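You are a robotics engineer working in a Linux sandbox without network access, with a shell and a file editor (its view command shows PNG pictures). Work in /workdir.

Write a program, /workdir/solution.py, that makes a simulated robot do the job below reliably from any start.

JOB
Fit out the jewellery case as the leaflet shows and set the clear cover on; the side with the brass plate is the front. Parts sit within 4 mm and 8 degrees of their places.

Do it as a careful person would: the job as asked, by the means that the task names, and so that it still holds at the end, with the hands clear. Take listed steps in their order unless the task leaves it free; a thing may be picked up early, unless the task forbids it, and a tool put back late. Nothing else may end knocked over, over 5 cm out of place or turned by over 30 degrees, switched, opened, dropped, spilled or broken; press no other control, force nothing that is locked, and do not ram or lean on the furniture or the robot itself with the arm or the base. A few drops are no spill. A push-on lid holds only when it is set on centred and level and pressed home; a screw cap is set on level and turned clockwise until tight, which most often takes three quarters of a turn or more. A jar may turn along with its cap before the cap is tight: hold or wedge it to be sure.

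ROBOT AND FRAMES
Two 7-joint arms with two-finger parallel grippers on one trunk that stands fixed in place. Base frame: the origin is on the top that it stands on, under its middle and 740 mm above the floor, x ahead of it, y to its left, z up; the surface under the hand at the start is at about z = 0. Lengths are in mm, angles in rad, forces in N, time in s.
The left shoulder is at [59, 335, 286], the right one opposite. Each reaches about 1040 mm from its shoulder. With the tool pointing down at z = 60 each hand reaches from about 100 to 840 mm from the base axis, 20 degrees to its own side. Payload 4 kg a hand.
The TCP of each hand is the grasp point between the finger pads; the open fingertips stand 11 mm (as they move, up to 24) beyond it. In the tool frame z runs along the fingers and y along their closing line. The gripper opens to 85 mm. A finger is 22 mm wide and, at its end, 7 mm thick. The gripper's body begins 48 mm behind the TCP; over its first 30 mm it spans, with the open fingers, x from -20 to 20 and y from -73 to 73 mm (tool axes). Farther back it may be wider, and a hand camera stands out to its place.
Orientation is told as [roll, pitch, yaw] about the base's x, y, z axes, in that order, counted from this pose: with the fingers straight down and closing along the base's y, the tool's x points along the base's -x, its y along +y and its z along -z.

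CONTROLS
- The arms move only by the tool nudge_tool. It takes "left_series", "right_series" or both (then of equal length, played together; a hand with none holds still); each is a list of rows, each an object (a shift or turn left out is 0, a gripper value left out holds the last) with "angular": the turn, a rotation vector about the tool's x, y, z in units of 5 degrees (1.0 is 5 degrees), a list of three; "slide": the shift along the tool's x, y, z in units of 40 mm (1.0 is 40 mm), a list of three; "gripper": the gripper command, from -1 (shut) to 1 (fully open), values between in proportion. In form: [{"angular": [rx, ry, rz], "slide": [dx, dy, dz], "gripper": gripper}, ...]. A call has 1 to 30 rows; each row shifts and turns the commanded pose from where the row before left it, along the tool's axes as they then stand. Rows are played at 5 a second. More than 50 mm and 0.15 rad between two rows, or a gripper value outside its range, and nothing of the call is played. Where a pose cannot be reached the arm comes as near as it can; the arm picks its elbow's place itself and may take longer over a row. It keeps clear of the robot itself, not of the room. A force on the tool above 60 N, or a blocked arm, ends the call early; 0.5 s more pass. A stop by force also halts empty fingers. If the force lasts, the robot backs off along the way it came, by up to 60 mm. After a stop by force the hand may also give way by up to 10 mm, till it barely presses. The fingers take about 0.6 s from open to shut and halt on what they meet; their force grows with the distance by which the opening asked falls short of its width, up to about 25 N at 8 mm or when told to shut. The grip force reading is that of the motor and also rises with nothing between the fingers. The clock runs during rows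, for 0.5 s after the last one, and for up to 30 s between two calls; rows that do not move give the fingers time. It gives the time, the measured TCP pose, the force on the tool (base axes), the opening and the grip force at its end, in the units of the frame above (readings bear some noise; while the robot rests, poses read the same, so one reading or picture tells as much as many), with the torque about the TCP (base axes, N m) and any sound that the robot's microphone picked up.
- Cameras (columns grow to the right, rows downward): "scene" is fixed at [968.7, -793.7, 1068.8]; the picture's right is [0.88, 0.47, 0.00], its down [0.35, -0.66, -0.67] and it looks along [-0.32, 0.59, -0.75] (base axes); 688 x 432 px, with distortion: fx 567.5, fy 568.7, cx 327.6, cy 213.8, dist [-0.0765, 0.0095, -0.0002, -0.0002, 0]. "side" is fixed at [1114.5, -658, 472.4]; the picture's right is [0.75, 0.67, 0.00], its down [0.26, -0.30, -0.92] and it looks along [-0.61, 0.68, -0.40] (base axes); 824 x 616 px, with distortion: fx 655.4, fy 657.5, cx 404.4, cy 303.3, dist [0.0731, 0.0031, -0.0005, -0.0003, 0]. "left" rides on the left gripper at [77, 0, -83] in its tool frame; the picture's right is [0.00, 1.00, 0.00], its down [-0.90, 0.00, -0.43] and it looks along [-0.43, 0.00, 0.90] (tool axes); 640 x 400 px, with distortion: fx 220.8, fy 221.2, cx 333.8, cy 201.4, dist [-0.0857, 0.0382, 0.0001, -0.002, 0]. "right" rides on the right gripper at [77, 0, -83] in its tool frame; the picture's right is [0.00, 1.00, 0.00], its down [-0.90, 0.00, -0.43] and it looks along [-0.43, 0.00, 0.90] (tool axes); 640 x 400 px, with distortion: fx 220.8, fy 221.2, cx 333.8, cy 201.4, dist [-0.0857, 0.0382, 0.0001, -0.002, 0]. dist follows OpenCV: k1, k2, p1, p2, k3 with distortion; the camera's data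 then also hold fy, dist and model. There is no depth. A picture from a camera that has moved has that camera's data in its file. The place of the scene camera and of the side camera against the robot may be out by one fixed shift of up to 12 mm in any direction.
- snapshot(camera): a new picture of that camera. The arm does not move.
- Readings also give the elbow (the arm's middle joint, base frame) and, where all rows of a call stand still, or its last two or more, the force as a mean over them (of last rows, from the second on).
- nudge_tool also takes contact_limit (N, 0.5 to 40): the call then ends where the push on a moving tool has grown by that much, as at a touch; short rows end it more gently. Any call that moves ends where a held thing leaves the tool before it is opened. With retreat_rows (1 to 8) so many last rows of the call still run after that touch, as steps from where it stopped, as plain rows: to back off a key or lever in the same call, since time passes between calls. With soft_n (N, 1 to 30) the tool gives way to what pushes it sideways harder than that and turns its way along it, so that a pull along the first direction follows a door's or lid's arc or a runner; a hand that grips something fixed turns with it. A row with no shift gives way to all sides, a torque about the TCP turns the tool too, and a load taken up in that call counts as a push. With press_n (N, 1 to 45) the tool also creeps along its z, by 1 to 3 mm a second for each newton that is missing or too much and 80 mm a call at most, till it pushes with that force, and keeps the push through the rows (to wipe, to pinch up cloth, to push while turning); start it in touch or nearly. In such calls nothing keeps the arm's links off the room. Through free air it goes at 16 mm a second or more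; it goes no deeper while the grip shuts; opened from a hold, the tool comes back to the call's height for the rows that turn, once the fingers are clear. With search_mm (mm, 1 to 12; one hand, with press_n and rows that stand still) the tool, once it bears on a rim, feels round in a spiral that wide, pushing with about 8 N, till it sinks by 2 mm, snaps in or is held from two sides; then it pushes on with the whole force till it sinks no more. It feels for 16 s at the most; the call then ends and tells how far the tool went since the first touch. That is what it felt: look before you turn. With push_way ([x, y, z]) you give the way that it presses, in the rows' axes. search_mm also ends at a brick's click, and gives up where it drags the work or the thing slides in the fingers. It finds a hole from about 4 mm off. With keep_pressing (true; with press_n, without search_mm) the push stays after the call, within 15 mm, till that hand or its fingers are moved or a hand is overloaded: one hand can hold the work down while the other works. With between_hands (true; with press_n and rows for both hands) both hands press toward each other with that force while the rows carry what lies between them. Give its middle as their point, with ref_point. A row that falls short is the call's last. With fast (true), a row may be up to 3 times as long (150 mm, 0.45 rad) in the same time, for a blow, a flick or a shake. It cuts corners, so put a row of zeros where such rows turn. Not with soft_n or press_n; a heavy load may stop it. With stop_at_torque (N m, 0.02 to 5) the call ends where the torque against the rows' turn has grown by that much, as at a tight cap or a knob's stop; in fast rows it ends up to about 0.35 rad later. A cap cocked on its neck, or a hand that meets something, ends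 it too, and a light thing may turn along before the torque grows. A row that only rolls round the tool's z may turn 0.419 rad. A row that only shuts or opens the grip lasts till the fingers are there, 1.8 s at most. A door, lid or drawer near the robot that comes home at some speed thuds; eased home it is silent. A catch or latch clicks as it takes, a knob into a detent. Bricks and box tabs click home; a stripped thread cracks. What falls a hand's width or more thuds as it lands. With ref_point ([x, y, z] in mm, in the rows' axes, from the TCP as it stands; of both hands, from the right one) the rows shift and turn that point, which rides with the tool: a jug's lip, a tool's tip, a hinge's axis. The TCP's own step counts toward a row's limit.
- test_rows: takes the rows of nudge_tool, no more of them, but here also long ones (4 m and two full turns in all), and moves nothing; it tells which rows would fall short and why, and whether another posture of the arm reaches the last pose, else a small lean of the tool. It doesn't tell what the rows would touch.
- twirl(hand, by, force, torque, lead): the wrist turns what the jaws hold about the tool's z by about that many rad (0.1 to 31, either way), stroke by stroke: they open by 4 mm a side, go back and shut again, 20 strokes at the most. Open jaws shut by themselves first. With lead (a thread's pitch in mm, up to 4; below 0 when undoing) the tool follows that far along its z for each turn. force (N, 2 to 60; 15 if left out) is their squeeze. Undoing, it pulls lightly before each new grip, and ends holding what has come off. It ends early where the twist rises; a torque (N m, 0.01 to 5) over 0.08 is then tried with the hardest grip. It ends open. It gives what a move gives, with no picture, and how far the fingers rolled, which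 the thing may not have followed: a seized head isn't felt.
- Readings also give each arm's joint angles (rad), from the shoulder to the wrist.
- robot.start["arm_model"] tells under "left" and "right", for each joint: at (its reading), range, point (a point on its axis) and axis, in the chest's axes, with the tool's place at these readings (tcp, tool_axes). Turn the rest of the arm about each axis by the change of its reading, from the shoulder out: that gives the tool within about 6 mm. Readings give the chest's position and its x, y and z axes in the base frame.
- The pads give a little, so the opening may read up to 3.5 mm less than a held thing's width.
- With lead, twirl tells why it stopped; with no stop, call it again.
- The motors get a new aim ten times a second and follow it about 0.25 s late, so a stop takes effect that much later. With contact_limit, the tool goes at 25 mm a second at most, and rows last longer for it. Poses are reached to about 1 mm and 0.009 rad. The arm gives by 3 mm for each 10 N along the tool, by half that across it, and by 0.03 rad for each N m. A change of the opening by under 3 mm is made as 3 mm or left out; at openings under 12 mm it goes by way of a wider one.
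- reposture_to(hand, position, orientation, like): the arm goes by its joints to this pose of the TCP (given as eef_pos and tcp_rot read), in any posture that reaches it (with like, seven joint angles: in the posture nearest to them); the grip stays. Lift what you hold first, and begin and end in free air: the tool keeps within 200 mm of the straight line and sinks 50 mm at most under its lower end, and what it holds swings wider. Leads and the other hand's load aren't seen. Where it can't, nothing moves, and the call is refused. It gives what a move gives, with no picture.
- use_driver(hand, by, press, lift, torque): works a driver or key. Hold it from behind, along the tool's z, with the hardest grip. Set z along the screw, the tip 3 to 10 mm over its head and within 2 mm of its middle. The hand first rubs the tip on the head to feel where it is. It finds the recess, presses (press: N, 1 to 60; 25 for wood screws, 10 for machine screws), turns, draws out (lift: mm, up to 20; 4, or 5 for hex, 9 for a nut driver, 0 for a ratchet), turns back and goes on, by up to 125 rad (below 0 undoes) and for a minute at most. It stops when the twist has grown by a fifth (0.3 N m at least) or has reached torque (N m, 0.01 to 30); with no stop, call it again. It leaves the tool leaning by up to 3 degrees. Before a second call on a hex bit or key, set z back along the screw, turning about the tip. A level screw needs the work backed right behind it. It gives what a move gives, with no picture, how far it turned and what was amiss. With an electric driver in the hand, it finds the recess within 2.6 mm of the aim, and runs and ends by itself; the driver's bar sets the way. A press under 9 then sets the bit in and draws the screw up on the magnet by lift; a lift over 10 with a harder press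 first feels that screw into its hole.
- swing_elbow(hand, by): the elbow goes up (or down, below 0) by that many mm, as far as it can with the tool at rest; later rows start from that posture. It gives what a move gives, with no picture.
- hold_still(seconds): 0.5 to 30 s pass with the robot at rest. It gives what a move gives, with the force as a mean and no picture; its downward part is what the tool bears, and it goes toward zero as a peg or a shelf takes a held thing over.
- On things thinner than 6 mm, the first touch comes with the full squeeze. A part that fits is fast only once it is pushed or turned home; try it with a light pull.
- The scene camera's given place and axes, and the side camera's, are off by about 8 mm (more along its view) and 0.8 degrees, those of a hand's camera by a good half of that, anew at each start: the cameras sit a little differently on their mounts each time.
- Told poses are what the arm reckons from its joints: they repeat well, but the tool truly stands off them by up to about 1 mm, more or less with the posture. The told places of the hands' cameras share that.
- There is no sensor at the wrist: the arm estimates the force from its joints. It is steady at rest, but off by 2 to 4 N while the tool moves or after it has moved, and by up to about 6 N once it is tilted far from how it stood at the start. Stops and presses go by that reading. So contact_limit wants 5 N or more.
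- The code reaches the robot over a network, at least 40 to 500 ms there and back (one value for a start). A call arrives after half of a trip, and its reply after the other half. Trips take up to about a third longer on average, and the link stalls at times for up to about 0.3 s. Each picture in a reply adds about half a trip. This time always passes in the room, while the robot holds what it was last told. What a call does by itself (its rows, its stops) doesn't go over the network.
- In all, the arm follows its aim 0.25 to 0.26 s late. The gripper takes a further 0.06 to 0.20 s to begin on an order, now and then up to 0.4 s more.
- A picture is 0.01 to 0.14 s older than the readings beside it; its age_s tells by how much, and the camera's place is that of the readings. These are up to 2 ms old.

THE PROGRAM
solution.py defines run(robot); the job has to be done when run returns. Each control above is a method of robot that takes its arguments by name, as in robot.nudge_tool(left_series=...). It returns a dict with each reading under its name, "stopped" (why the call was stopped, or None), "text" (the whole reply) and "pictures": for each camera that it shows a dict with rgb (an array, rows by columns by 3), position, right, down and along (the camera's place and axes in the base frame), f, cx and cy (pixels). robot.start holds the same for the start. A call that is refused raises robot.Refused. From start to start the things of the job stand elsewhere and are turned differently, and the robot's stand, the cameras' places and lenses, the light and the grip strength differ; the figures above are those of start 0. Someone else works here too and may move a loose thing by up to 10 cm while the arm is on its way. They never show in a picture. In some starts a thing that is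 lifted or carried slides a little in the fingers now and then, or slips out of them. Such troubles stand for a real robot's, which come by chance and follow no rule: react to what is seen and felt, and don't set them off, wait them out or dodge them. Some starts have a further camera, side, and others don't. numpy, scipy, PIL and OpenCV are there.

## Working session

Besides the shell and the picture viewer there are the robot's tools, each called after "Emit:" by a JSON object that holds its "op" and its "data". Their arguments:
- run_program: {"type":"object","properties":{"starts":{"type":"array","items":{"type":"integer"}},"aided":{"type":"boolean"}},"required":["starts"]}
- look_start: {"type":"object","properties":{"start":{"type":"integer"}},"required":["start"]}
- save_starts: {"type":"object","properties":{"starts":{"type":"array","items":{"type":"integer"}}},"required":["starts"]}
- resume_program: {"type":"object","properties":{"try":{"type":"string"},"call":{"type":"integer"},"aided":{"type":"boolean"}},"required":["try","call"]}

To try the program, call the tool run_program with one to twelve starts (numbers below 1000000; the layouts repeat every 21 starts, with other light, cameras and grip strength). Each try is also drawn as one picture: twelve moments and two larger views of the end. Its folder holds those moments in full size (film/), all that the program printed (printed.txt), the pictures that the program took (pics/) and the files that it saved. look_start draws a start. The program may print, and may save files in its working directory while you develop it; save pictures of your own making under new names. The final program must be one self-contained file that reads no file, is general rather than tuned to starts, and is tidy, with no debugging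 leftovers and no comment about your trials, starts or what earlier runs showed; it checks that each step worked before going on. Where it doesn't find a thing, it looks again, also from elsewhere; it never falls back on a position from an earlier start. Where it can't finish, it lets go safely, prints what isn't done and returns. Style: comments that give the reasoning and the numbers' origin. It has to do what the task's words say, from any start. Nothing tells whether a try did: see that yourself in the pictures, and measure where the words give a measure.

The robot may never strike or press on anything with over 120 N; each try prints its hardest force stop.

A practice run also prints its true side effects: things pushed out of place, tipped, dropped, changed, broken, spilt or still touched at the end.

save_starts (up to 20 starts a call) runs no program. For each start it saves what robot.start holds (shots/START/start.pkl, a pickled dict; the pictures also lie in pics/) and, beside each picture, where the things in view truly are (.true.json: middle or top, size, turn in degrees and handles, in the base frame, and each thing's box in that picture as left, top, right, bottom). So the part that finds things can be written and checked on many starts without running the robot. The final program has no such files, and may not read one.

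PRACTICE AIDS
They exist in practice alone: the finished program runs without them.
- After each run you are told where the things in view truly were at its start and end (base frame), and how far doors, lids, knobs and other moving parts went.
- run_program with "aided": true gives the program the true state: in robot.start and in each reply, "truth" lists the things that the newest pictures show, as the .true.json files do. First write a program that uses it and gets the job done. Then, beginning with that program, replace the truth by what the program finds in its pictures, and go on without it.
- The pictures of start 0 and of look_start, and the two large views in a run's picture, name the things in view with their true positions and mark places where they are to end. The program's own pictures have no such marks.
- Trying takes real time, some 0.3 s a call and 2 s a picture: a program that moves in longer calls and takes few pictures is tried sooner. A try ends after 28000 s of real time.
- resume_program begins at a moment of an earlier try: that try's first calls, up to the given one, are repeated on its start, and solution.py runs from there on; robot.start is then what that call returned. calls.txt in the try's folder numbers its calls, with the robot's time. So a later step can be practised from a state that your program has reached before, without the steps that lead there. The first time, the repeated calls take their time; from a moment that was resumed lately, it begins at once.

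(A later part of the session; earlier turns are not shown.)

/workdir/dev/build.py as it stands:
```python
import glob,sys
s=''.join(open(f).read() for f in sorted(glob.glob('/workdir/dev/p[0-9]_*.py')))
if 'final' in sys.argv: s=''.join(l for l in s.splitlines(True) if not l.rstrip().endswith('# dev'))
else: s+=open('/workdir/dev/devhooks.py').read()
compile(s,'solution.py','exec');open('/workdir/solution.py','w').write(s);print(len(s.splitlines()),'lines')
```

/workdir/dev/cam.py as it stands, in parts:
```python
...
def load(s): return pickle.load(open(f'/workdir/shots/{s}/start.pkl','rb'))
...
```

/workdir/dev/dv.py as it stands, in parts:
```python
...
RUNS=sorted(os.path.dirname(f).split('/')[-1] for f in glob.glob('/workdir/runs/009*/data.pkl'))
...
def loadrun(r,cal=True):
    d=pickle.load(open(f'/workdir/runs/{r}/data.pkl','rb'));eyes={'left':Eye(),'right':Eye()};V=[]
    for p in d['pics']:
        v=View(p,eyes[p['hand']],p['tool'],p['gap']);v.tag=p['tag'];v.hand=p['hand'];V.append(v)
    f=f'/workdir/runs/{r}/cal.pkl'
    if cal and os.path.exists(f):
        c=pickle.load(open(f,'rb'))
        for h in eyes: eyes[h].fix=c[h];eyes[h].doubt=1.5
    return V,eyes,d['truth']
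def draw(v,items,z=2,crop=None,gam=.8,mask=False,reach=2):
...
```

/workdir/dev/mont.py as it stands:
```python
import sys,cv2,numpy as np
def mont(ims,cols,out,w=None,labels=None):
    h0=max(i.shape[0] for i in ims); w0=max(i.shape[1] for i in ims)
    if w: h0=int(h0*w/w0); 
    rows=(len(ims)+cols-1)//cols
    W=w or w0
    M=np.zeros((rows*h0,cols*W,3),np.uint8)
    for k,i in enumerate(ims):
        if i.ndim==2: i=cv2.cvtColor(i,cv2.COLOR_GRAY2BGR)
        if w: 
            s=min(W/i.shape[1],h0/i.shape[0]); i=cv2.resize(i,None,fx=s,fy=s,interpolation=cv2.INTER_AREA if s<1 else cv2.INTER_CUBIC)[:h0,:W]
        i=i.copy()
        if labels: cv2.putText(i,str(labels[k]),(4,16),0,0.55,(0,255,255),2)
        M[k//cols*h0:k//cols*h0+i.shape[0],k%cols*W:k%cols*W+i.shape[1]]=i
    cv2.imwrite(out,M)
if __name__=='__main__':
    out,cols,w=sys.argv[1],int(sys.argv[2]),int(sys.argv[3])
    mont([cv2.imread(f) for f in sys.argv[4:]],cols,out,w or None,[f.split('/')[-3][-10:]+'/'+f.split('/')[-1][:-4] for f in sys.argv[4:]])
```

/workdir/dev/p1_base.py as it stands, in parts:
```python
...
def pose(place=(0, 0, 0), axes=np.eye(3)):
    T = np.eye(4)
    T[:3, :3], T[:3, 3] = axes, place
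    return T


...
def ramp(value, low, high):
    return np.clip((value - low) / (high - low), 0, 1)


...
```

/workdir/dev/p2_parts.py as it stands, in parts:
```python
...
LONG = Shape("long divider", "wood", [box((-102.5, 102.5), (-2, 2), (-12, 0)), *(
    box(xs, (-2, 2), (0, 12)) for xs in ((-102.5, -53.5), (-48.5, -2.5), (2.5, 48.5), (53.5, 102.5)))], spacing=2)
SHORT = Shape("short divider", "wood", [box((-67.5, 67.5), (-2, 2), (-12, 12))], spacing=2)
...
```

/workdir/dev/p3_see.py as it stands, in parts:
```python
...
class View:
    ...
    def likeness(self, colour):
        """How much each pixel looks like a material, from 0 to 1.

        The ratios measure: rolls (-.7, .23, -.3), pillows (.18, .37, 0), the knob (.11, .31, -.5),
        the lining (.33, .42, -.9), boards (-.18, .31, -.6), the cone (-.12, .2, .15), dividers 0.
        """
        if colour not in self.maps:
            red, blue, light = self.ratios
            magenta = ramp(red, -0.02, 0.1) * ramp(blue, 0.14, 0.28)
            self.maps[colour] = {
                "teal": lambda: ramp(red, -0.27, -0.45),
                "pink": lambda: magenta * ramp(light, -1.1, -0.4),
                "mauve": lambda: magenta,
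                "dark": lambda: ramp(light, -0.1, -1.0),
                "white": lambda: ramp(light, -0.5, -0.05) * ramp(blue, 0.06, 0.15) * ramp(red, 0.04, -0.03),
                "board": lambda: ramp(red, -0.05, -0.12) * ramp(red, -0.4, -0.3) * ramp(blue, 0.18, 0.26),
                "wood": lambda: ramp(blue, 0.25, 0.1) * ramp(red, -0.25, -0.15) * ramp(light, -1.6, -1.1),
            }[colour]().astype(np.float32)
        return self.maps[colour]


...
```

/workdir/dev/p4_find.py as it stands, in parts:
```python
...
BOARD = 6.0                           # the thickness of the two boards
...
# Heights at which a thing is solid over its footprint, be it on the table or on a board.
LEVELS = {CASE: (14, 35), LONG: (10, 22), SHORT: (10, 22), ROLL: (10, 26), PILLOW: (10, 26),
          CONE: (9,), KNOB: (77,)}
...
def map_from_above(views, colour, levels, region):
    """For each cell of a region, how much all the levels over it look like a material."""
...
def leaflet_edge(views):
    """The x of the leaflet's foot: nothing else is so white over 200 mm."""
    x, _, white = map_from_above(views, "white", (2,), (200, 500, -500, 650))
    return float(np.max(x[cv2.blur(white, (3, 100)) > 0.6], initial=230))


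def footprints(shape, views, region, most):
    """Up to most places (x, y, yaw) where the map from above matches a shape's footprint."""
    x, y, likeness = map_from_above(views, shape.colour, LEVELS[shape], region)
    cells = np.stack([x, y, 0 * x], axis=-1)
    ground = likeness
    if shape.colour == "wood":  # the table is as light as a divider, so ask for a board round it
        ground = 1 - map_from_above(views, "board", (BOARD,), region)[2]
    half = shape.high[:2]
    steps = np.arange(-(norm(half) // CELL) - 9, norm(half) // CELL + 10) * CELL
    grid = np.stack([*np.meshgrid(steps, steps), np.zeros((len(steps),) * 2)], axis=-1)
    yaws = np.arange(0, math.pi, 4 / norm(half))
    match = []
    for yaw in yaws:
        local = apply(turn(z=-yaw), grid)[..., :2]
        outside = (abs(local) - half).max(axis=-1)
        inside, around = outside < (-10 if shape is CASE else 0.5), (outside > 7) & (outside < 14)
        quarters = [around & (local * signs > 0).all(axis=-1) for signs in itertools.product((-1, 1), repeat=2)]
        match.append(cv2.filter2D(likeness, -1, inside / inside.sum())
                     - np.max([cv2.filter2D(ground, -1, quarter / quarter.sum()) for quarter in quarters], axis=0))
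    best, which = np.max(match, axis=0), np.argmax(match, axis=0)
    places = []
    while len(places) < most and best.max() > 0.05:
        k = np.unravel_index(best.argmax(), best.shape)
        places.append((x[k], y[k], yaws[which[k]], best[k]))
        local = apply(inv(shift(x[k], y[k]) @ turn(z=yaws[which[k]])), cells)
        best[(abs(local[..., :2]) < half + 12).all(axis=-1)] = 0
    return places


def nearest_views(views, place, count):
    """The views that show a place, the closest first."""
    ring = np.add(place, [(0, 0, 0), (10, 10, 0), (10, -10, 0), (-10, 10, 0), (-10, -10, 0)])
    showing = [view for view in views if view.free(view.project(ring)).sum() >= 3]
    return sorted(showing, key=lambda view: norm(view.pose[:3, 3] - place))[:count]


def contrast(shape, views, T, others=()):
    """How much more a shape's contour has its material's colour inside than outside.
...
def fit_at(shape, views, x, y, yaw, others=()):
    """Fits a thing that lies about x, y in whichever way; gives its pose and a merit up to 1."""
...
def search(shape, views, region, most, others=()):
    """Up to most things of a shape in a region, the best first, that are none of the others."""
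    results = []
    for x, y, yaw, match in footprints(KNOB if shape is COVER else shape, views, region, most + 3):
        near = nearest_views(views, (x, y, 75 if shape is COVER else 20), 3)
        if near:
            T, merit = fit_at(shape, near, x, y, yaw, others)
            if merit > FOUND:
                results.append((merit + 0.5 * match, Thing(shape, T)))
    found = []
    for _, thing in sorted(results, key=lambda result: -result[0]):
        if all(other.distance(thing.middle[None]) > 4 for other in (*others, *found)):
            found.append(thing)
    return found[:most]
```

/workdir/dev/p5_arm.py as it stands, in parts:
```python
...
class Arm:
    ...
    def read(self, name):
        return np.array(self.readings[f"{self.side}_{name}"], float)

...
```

```bash
cd /workdir/dev && cat ../runs/010_start2/log.txt | cut -c1-200; cat > t15.py <<'E'
from dv import *
note=lambda *a:None
V,eyes,tr=loadrun('010_start2')
d=pickle.load(open('../runs/010_start2/data.pkl','rb'))
print(len(V))
E

```

```text
32 68s calibrated right 0.84 <1.3 2.4 -4.7|-0.3 0.1 0.2> <530.9 8.2 -0.1|0.1 -0.0 0.7>
43 96s calibrated left 0.86 <-0.9 -2.0 3.2|0.2 0.3 -0.2> <529.8 7.4 -0.0|0.1 -0.1 0.8>
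43 96s gold [0.01 0.93] back 278.00
43 116s found short divider <492.8 213.7 18.9|0.2 0.1 178.8>
43 116s found short divider <492.3 162.5 20.2|0.2 -0.0 -1.2>
43 116s found short divider <493.5 263.2 18.5|0.2 0.1 178.5>
43 116s found ring roll <607.3 -347.8 24.0|5.1 11.9 19.7>
43 116s found ring roll <541.6 -169.3 24.4|-0.0 0.5 61.0>
43 116s found ring roll <515.4 -391.2 25.6|-8.9 0.1 17.1>
43 116s found ring roll <560.2 -252.1 26.9|1.9 -6.2 90.9>
43 116s found ring cone <495.2 -284.2 7.9|0.0 0.8 -0.2>
43 116s found watch pillow <448.7 333.9 22.7|2.7 -1.2 89.2>
43 116s found watch pillow <532.2 318.7 22.5|0.2 0.0 37.9>
43 116s found cover <383.2 -284.0 6.4|0.1 0.0 89.8>
43 116s ==== long divider <0.0 0.0 24.3|0.0 0.0 0.0>
43 116s Traceback (most recent call last):
  File "solution.py", line 1033, in run
    try: _run(Rec())
         ~~~~^^^^^^^
  File "solution.py", line 996, in run
    job.fit_part(shape, seat)
    ~~~~~~~~~~~~^^^^^^^^^^^^^
  File "solution.py", line 985, in fit_part
    _, move, thing = min(plans, key=lambda plan: plan[0])
                     ~~~^^^^^^^^^^^^^^^^^^^^^^^^^^^^^^^^^
ValueError: min() iterable argument is empty

43 116s end
```

```bash
cd /workdir/dev && python3 - <<'E'
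s=open('dv.py').read()
s=s.replace("    f=f'/workdir/runs/{r}/cal.pkl'\n","    for p in d['pics']:\n        if cal and 'fix' in p and abs(p['fix']-np.eye(4)).max()>0: eyes[p['hand']].fix=p['fix'];eyes[p['hand']].doubt=1.5\n    f=f'/workdir/runs/{r}/cal.pkl'\n")
s+='''
def note(*a): pass
def show(*a): pass
def P(x,y,z,a,b,c): return pose((x,y,z),Rotation.from_euler('xyz',(a,b,c),degrees=True).as_matrix())
def F(a): return '<%.1f %.1f %.1f|%.1f %.1f %.1f>'%(*a[:3,3],*Rotation.from_matrix(a[:3,:3]).as_euler('xyz',degrees=True))
'''
open('dv.py','w').write(s)
E
cat > t15.py <<'E'
from dv import *
V,eyes,tr=loadrun('010_start2')
eyes['right'].fix=P(1.3,2.4,-4.7,-.3,.1,.2);eyes['left'].fix=P(-.9,-2,3.2,.2,.3,-.2)
for e in eyes.values(): e.doubt=1.5
for x,y,yaw,m in footprints(LONG,V[:8],(278,800,-560,700),6):
    near=nearest_views(V[:8],(x,y,20),3);T,me=fit_at(LONG,near,x,y,yaw);print(x,y,yaw,m,F(T),me,contrast(LONG,near,T))
near=nearest_views(V[:8],(344,251,20),3);T,me=fit_at(LONG,near,344,251,1.55);print(F(T),me)
ims=[draw(v,[(LONG,T)],z=4,crop=(160,60)) for v in near]
for c,l in (('wood',(10,22)),('board',(6,))):
    ims.append(cv2.resize((255*map_from_above(V[:8],c,l,(284,404,90,410))[2].T[::-1,::-1]).astype(np.uint8),None,fx=4,fy=4))
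mont(ims,3,'../v/a.png')
E
python3 t15.py
```

```text
476.0 214.0 3.121357085535407 0.3058906 <471.9 214.5 19.2|0.2 0.1 178.6> 0.0036837477753763463 0.0026787955
478.0 164.0 0.0 0.25536066 <474.7 162.8 20.2|0.2 -0.0 -1.2> 0.0 -0.009140642
478.0 264.0 3.121357085535407 0.23696512 <470.0 266.7 17.6|0.2 0.1 176.8> 0.00500297999652311 0.0050868625
312.0 698.0 1.5606785427677035 0.15855327 <310.5 712.1 18.0|-0.0 0.0 79.9> 0.0 -0.007352626
292.0 698.0 1.5606785427677035 0.15764394 <296.2 713.8 18.0|0.0 -0.0 112.2> 0.0 -0.04577391
338.0 248.0 1.5606785427677035 0.15021548 <342.2 251.0 17.9|0.0 0.0 88.9> 0.8608490566037735 0.4759932
<342.2 251.0 17.9|0.0 0.0 88.9> 0.8596698113207547
```

View /workdir/v/a.png

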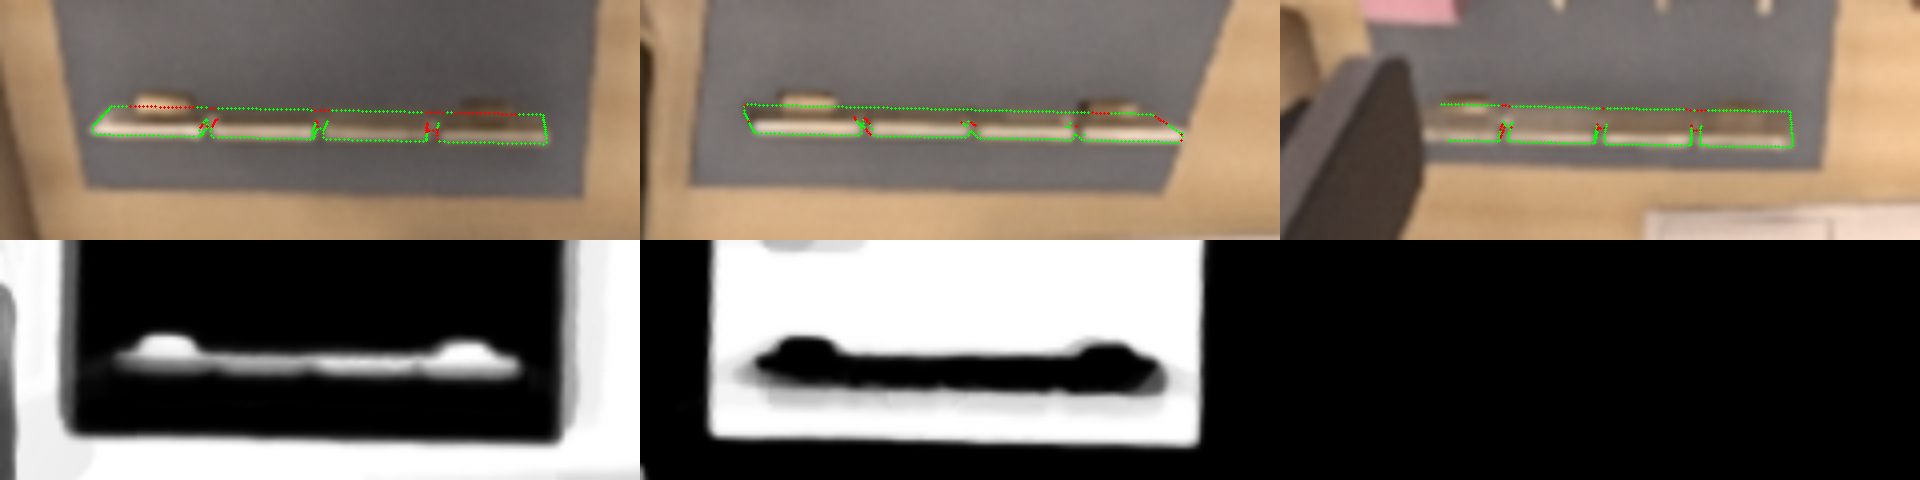

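```bash
cd /workdir/dev && python3 - <<'E'
s=open('p4_find.py').read()
s=s.replace('''    ground = likeness
    if shape.colour == "wood":  # the table is as light as a divider, so ask for a board round it
        ground = 1 - map_from_above(views, "board", (BOARD,), region)[2]
''','').replace("cv2.filter2D(ground,","cv2.filter2D(likeness,").replace("LONG: (10, 22), SHORT: (10, 22)","LONG: (8, 27), SHORT: (8, 27)").replace("most + 3)","most + 5)")
open('p4_find.py','w').write(s)
s=open('p3_see.py').read()
s=s.replace("ramp(blue, 0.25, 0.1)","ramp(blue, 0.27, 0.15)")
open('p3_see.py','w').write(s)
E
cat > t15.py <<'E'
from dv import *
for r in RUNS+['010_start2']:
    V,eyes,tr=loadrun(r)
    if r[1]=='1': eyes['right'].fix=P(1.3,2.4,-4.7,-.3,.1,.2);eyes['left'].fix=P(-.9,-2,3.2,.2,.3,-.2)
    o=[]
    for sh in (LONG,SHORT):
      for x,y,yaw,m in footprints(sh,V[:8],(leaflet_edge(V[:8]),800,-560,700),5):
        near=nearest_views(V[:8],(x,y,20),3);T,me=fit_at(sh,near,x,y,yaw);o.append(f"{m:.2f}/{me:.2f}")
      o.append('|')
    print(r,*o)
E
python3 t15.py; python3 build.py
```

```text
009_start1 0.83/0.81 0.56/0.01 0.56/0.04 0.55/0.02 0.34/0.12 | 0.87/0.97 0.86/0.83 0.84/0.96 0.82/0.74 0.63/0.79 |
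009_start10 0.89/0.85 0.59/0.03 0.58/0.01 0.57/0.03 0.35/0.05 | 0.90/0.93 0.88/0.90 0.87/0.97 0.86/0.82 0.48/0.75 |
009_start12 0.77/0.72 0.57/0.00 0.55/0.01 0.55/0.00 0.28/0.14 | 0.85/0.96 0.84/0.82 0.83/0.98 0.77/0.70 0.49/0.70 |
009_start13 0.80/0.74 0.59/0.00 0.58/0.00 0.57/0.01 0.23/0.00 | 0.89/0.96 0.89/0.94 0.87/0.87 0.77/0.72 0.40/0.63 |
009_start15 0.81/0.80 0.59/0.00 0.58/0.01 0.57/0.00 0.32/0.09 | 0.90/0.97 0.89/0.81 0.87/0.93 0.81/0.84 0.45/0.76 |
009_start18 0.75/0.83 0.53/0.00 0.52/0.02 0.51/0.00 0.24/0.35 | 0.80/0.73 0.79/0.78 0.79/0.82 0.78/0.83 0.36/0.86 |
009_start19 0.82/0.73 0.59/0.01 0.56/0.00 0.55/0.00 0.30/0.11 | 0.89/0.85 0.86/0.94 0.84/0.90 0.81/0.69 0.52/0.71 |
009_start3 0.83/0.68 0.57/0.00 0.56/0.00 0.53/0.00 0.41/0.15 | 0.85/0.99 0.84/0.98 0.83/0.68 0.81/0.82 0.48/0.66 |
009_start6 0.76/0.91 0.52/0.00 0.52/0.00 0.50/0.00 0.27/0.27 | 0.79/0.76 0.79/0.74 0.77/0.86 0.75/0.90 0.49/0.87 |
009_start7 0.79/0.68 0.58/0.01 0.57/0.01 0.56/0.00 0.25/0.02 | 0.88/0.97 0.87/0.97 0.86/0.78 0.77/0.60 0.62/0.67 |
010_start2 0.69/0.85 0.53/0.00 0.53/0.00 0.52/0.00 0.26/0.00 | 0.79/0.83 0.77/0.90 0.74/0.91 0.74/0.79 0.36/0.85 |
1034 lines
```

Emit:
{"op": "run_program", "data": {"starts": [2]}}

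```text
start 2: the program ran to its end; ended at 368 s after 252 calls; force stops 0; side effects: case pillow0 is still touched; picture: runs/011_start2/film.png
truly, at the start (base frame, mm): jewellery case middle [530.0, 8.0, 19.0], turned -179.0 degrees; long divider middle [344.0, 251.0, 18.0], turned 89.0 degrees; short divider middle [492.0, 163.0, 18.0], turned 179.0 degrees; short divider middle [493.0, 213.0, 18.0], turned 179.0 degrees; short divider middle [494.0, 263.0, 18.0], turned 179.0 degrees; ring roll middle [515.0, -391.0, 25.0], turned -163.0 degrees; ring roll middle [607.0, -348.0, 23.0], turned -160.0 degrees; ring roll middle [560.0, -254.0, 25.0], turned 90.0 degrees; ring roll middle [541.0, -170.0, 25.0], turned -119.0 degrees; watch pillow middle [533.0, 319.0, 25.0], turned 38.0 degrees; watch pillow middle [451.0, 334.0, 25.0], turned 89.0 degrees; ring cone middle [495.0, -285.0, 30.0], turned 180.0 degrees; case cover middle [382.0, -285.0, 47.0], turned 90.0 degrees; divider rack middle [449.0, 249.0, 8.0], turned 89.0 degrees; cover board middle [450.0, -285.0, 3.0], turned 90.0 degrees; case leaflet middle [177.0, 18.0, 133.0], turned 92.0 degrees
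truly, at the end (base frame, mm): jewellery case middle [530.0, 8.0, 19.0], turned -179.0 degrees; long divider middle [531.0, 8.0, 24.0], turned -179.0 degrees; short divider middle [480.0, 8.0, 37.0], turned 90.0 degrees; short divider middle [581.0, 9.0, 24.0], turned 91.0 degrees; short divider middle [531.0, 8.0, 24.0], turned 91.0 degrees; ring roll middle [453.0, 55.0, 32.0], turned 1.0 degrees; ring roll middle [455.0, 19.0, 47.0], turned 1.0 degrees; ring roll middle [556.0, 58.0, 31.0], turned -179.0 degrees; ring roll middle [555.0, 27.0, 31.0], turned 1.0 degrees; watch pillow middle [531.0, 318.0, 24.0], turned 38.0 degrees; watch pillow middle [449.0, 333.0, 25.0], turned 89.0 degrees; ring cone middle [607.0, 44.0, 36.0], turned -180.0 degrees; case cover middle [382.0, -285.0, 47.0], turned 90.0 degrees; divider rack middle [448.0, 248.0, 8.0], turned 89.0 degrees; purple t-shirt middle [275.0, -544.0, 40.0], its own corners (two of the hem, then the upper outer ends) [[279.0, -464.0, 6.0], [298.0, -539.0, 5.0], [177.0, -560.0, 5.0], [348.0, -483.0, 7.0]], the middle of its top edge [223.0, -634.0, 5.0], 17% lying open; returns basket middle [265.0, -535.0, 43.0], turned 180.0 degrees
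CRASH Trouble('the fingers did not close on the watch pillow')
```

```bash
cd /workdir/runs/011_start2; sed -n '17,130p' log.txt | cut -c1-190
```

```text
47 170s inspect long divider <343.0 250.3 18.3|-0.1 -0.1 88.8> 0.64 was <341.7 251.0 18.2|-0.1 -0.1 88.7>
47 170s   again <343.0 250.3 18.3|-0.1 -0.1 88.8> 0.64
47 170s     pic s001 view 18
47 170s     pic s002 view 19
51 181s gripped long divider 3.90 20.2 aim <342.4 224.8 41.7|-179.9 0.1 -91.2> tool <342.5 223.9 41.8|-179.7 0.1 -91.2> [ 2.9 -1.2 -1.2]
52 182s   in hand 0.98 moved <0.1 0.5 -0.0|0.0 0.0 -0.0> vs ideal <1.0 0.7 -0.1|0.2 0.1 -0.0>
52 182s     pic s003 view 20
54 192s   case 0.94 <-0.1 0.3 0.1|0.0 -0.1 -0.0>
54 192s   held 0.98 <-0.1 -0.2 0.0|0.0 0.0 -0.2> loose 1.00 <-0.0 0.0 3.4|0.6 2.1 -0.1>
54 192s     pic s004 view 21
54 192s   miss 0.57 <0.5 -0.5 -0.8|-0.4 0.1 -0.0> tool-aim <0.3 0.2 0.7|0.2 0.1 -0.2>
56 196s   case 0.93 <0.0 0.1 0.4|-0.0 -0.1 -0.0>
56 196s   held 0.98 <-0.1 -0.1 0.0|-0.0 0.0 -0.1> loose 0.97 <-0.1 0.1 2.5|0.2 1.5 -0.0>
56 196s     pic s005 view 22
56 196s   miss 0.35 <0.3 0.0 0.1|0.1 0.1 -0.2> tool-aim <0.3 0.2 0.3|0.1 0.1 0.1>
57 202s   inserted None short by 0.41 [ 1.8 -0.4 -0.8]
58 203s     pic s006 view 23
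62 210s   after 0.94 <-4.1 -0.0 0.0|-0.0 0.0 -0.1>
62 210s     pic s007 view 24
62 210s ==== short divider <0.0 0.0 24.3|0.0 0.0 90.0>
66 216s inspect short divider <493.5 262.3 20.0|-0.2 -0.0 -1.1> 0.96 was <493.0 262.9 20.0|-0.2 -0.0 -1.3>
66 216s     pic s008 view 25
66 216s     pic s009 view 26
70 225s gripped short divider 3.90 21.0 aim <473.5 262.8 43.5|179.8 -0.0 -1.1> tool <473.1 262.8 43.3|180.0 0.0 -1.1> [ 1.8  1.1 -1.7]
71 226s   in hand 0.96 moved <-0.7 -0.5 -0.0|0.0 -0.0 -0.2> vs ideal <-0.4 -0.6 0.2|-0.2 -0.0 -0.3>
71 226s     pic s010 view 27
73 236s   case 0.91 <0.2 -0.2 -0.2|-0.2 -0.0 0.0>
73 236s   held 0.99 <-0.0 -0.1 0.0|-0.0 -0.0 0.2> loose 0.99 <0.7 -0.1 3.3|0.0 0.6 0.2>
73 236s     pic s011 view 28
73 236s   miss 1.26 <1.2 0.4 -0.1|0.1 -0.2 0.4> tool-aim <0.2 -0.2 0.3|0.0 0.0 -0.2>
75 240s   case 0.94 <0.0 -0.1 -0.0|-0.1 -0.0 -0.1>
75 240s   held 1.00 <0.1 -0.1 0.0|-0.0 -0.0 0.2> loose 1.00 <-0.2 -0.1 2.7|0.0 -0.0 0.2>
75 240s     pic s012 view 29
75 240s   miss 0.71 <-0.0 -0.3 -0.2|-0.3 -0.2 -0.3> tool-aim <0.2 -0.1 0.2|-0.2 0.1 0.1>
77 243s   case 0.93 <0.1 0.2 0.2|-0.1 0.0 0.0>
77 243s   held 1.00 <0.0 -0.1 0.0|-0.0 -0.0 0.2> loose 1.00 <-0.2 -0.1 2.5|0.0 -0.6 0.2>
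77 243s     pic s013 view 30
77 243s   miss 0.30 <0.3 0.0 0.8|0.2 0.0 0.2> tool-aim <0.4 -0.2 -0.4|-0.1 -0.0 -0.1>
78 251s   inserted None short by 1.26 [1.  1.7 3.5]
79 253s     pic s014 view 31
83 260s   after 1.00 <-0.3 0.4 0.0|0.0 -0.0 -0.0>
83 260s     pic s015 view 32
83 260s ==== short divider <-51.0 0.0 24.3|0.0 0.0 90.0>
87 269s inspect short divider <492.2 212.0 20.0|0.1 0.0 178.7> 0.99 was <492.2 213.5 20.0|0.1 0.0 178.9>
87 269s     pic s016 view 33
87 269s     pic s017 view 34
91 277s gripped short divider 3.90 20.2 aim <472.2 212.5 43.5|179.9 -0.0 -1.3> tool <472.3 212.1 43.3|179.9 0.2 -1.0> [ 1.8  1.  -1.6]
92 278s   in hand 0.94 moved <0.7 0.6 0.0|-0.0 0.0 -0.0> vs ideal <0.7 0.3 0.3|0.0 0.2 -0.3>
92 278s     pic s018 view 35
94 285s   case 0.86 <-0.0 0.0 0.3|-0.0 -0.0 0.0>
94 285s   held 0.99 <0.4 0.2 0.0|-0.0 0.0 0.2> loose 0.98 <0.5 0.1 3.4|-0.0 1.5 0.2>
94 285s     pic s019 view 36
94 285s   miss 1.19 <-1.2 -0.4 -0.6|0.1 -0.1 0.3> tool-aim <0.7 -0.8 0.5|-0.2 -0.1 -0.2>
96 288s   case 0.90 <-0.2 -0.4 -0.1|0.0 0.0 -0.0>
96 288s   held 0.99 <0.3 0.3 0.0|-0.0 0.0 0.3> loose 0.98 <0.4 0.2 2.3|-0.0 1.8 0.3>
96 288s     pic s020 view 37
96 288s   miss 0.31 <0.1 0.2 0.4|0.1 -0.1 0.1> tool-aim <0.4 -0.8 0.1|-0.2 -0.1 -0.1>
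97 294s   inserted None short by 2.65 [2.  0.7 2.6]
98 296s     pic s021 view 38
102 302s   after 0.99 <0.3 -0.2 0.1|0.0 -0.0 0.2>
102 302s     pic s022 view 39
102 302s ==== short divider <51.0 0.0 24.3|0.0 0.0 90.0>
106 310s inspect short divider <491.7 161.5 20.7|-0.2 0.0 178.7> 0.99 was <492.4 162.3 20.6|-0.1 0.0 178.6>
106 310s     pic s023 view 40
106 310s     pic s024 view 41
110 317s gripped short divider 3.90 20.6 aim <471.7 161.9 44.2|-179.8 -0.0 -1.3> tool <472.0 162.1 44.6|-179.8 -0.1 -1.1> [ 3.2 -0.9  1.4]
111 319s   in hand 0.99 moved <1.2 0.4 -0.0|-0.0 0.0 -0.1> vs ideal <1.5 0.7 -0.5|0.0 -0.1 -0.3>
111 319s     pic s025 view 42
113 325s   case 0.86 <0.3 0.1 0.1|-0.0 -0.0 0.0>
113 325s   held 1.00 <-0.2 0.1 0.0|0.0 0.0 0.2> loose 0.99 <-0.2 0.1 2.1|-0.0 1.7 0.2>
113 325s     pic s026 view 43
113 325s   miss 1.21 <-1.1 -0.6 -0.1|0.4 -0.2 0.4> tool-aim <0.2 -0.5 0.4|-0.3 -0.2 -0.3>
115 328s   case 0.88 <-0.0 0.0 -0.3|-0.0 -0.0 -0.0>
115 328s   held 1.00 <-0.1 0.2 0.0|0.0 0.0 0.2> loose 1.00 <-0.5 0.2 -0.7|0.1 6.5 0.3>
115 328s     pic s027 view 44
115 328s   miss 0.68 <-0.0 -0.4 0.2|-0.2 0.0 -0.2> tool-aim <0.1 -0.8 0.0|-0.1 -0.1 -0.1>
117 331s   case 0.83 <0.3 0.1 0.1|-0.0 -0.0 0.0>
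117 331s   held 0.97 <-0.1 0.2 0.0|0.0 0.0 0.2> loose 0.96 <-2.0 0.1 2.0|-0.0 1.8 0.2>
117 331s     pic s028 view 45
117 331s   miss 0.57 <0.4 0.4 -0.1|-0.2 0.0 -0.1> tool-aim <0.0 -0.4 0.1|0.1 -0.1 0.0>
119 334s   case 0.87 <-0.5 -0.6 0.1|-0.0 -0.0 -0.0>
119 334s   held 1.00 <-0.1 0.2 0.0|0.0 0.0 0.2> loose 1.00 <-0.5 0.3 -0.6|0.5 6.6 0.2>
119 334s     pic s029 view 46
119 334s   miss 0.75 <-0.7 -0.3 -0.3|0.0 -0.0 0.1> tool-aim <0.4 -0.6 0.3|0.0 -0.1 -0.0>
121 337s   case 0.88 <0.1 0.3 0.1|0.0 0.0 0.0>
121 337s   held 1.00 <-0.2 0.2 0.0|0.0 0.0 0.2> loose 1.00 <-0.2 0.1 1.6|-0.0 1.9 0.2>
121 337s     pic s030 view 47
121 337s   miss 0.59 <-0.2 -0.5 -0.1|0.0 -0.0 0.1> tool-aim <0.7 -1.0 0.3|-0.0 -0.2 -0.2>
123 343s STOP clock: 196.0
left_eef_pos: [478.7, 25.5, 68.4]
left_tcp_rot: [0.002, 0.0, 1.586]
left_ft_force: [1.4, -1.2, -0.1]
left_moment: [0.13, 0.31, 0.24]
left_finger_gap: 3.9
left_grasp_force: 19.9
left_joint angles: [0.443, 0.784, -0.305, 1.557, 0.286, 0.846, 0.7]
left_elbow: [329.2, 208.1, 585.1]
right_eef_pos: [400.4, -538.8, 320.9]
right_tcp_rot: [0.005, 0.0, 3.14]
right_ft_force: [-0.5, 1.0, -1.0]
ri
123 343s   inserted stopped in row 11 (left hand): the force on the tool changed by as much as was asked; the commanded pose now lies on the row's line, as far along as the tool got short by
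124 344s     pic s031 view 48
128 351s   after 0.96 <-3.7 0.1 0.1|0.0 0.0 0.0>
128 352s     pic s032 view 49
128 352s ==== ring roll <-25.5 -49.5 30.7|0.0 0.0 0.0>
133 364s inspect ring roll <560.5 -253.0 24.9|1.7 2.4 91.1> 0.71 was <561.1 -253.2 25.0|0.7 0.8 90.7>
133 365s   again <560.4 -253.0 24.8|1.5 2.4 91.0> 0.72
133 365s     pic s033 view 50
133 365s     pic s034 view 51
137 372s gripped ring roll 45.60 23.4 aim <561.2 -251.8 53.8|177.6 1.5 1.0> tool <561.0 -253.4 52.9|177.5 1.6 1.1> [-1.1  1.6  0.9]
138 373s   in hand 0.94 moved <0.2 0.6 0.0|-0.0 0.0 -1.1> vs ideal <1.8 0.4 1.0|-0.1 -0.2 -1.2>
138 373s     pic s035 view 52
140 380s   case 0.77 <-0.8 -1.5 -0.7|0.0 0.0 -0.1>
```

```bash
cd /workdir/runs/011_start2; grep -A1 "inserted stopped" log.txt | cut -c170-260 | head -3; python3 ../../dev/mont.py ../../v/a.png 2 960 s004.jpg s007.jpg s030.jpg s031.jpg s032.jpg s022.jpg
```

```text
the tool got short by 19.74 [ 1.4 -1.2 -0.1]

Traceback (most recent call last):
  File "/workdir/runs/011_start2/../../dev/mont.py", line 18, in <module>
    mont([cv2.imread(f) for f in sys.argv[4:]],cols,out,w or None,[f.split('/')[-3][-10:]+'/'+f.split('/')[-1][:-4] for f in sys.argv[4:]])
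                                                                   ~~~~~~~~~~~~^^^^
IndexError: list index out of range
```

View /workdir/v/a.png

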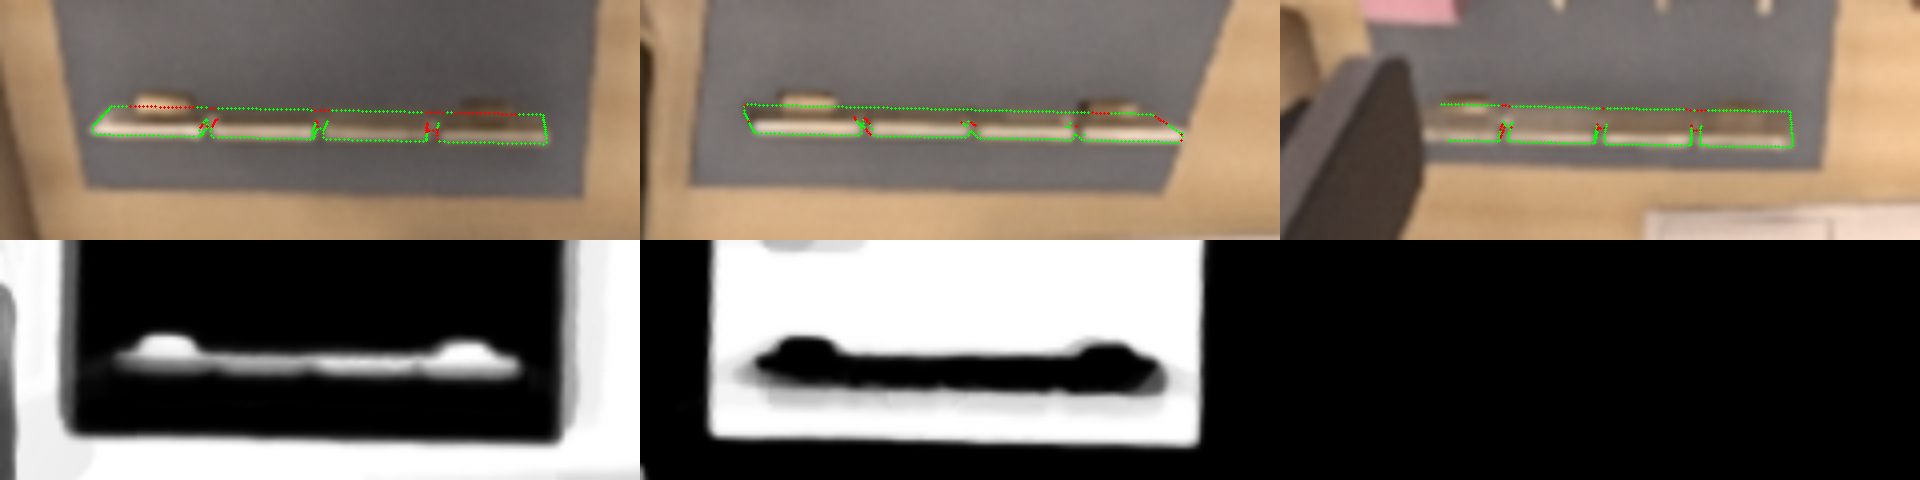

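```bash
cd /workdir; ls; ls dev; wc -l dev/p*.py
```

```text
dev
pics
runs
shots
solution.py
start0
v
__pycache__
build.py
cal_004_start0.npy
cal_005_start21.npy
cam.py
collect.py
collect2.py
devhooks.py
dv.py
fit0.py
leaf.py
mlib.py
mont.py
p1_base.py
p2_parts.py
p3_see.py
p4_find.py
p5_arm.py
p6_grips.py
p7_job.py
show.py
t1.py
t10.py
t11.py
t12.py
t13.py
t14.py
t15.py
t2.py
t3.py
t4.py
t5.py
t6.py
t7.py
t8.py
t9.py
truth.py
  207 dev/p1_base.py
   26 dev/p2_parts.py
  194 dev/p3_see.py
  142 dev/p4_find.py
  105 dev/p5_arm.py
   54 dev/p6_grips.py
  265 dev/p7_job.py
  993 total
```

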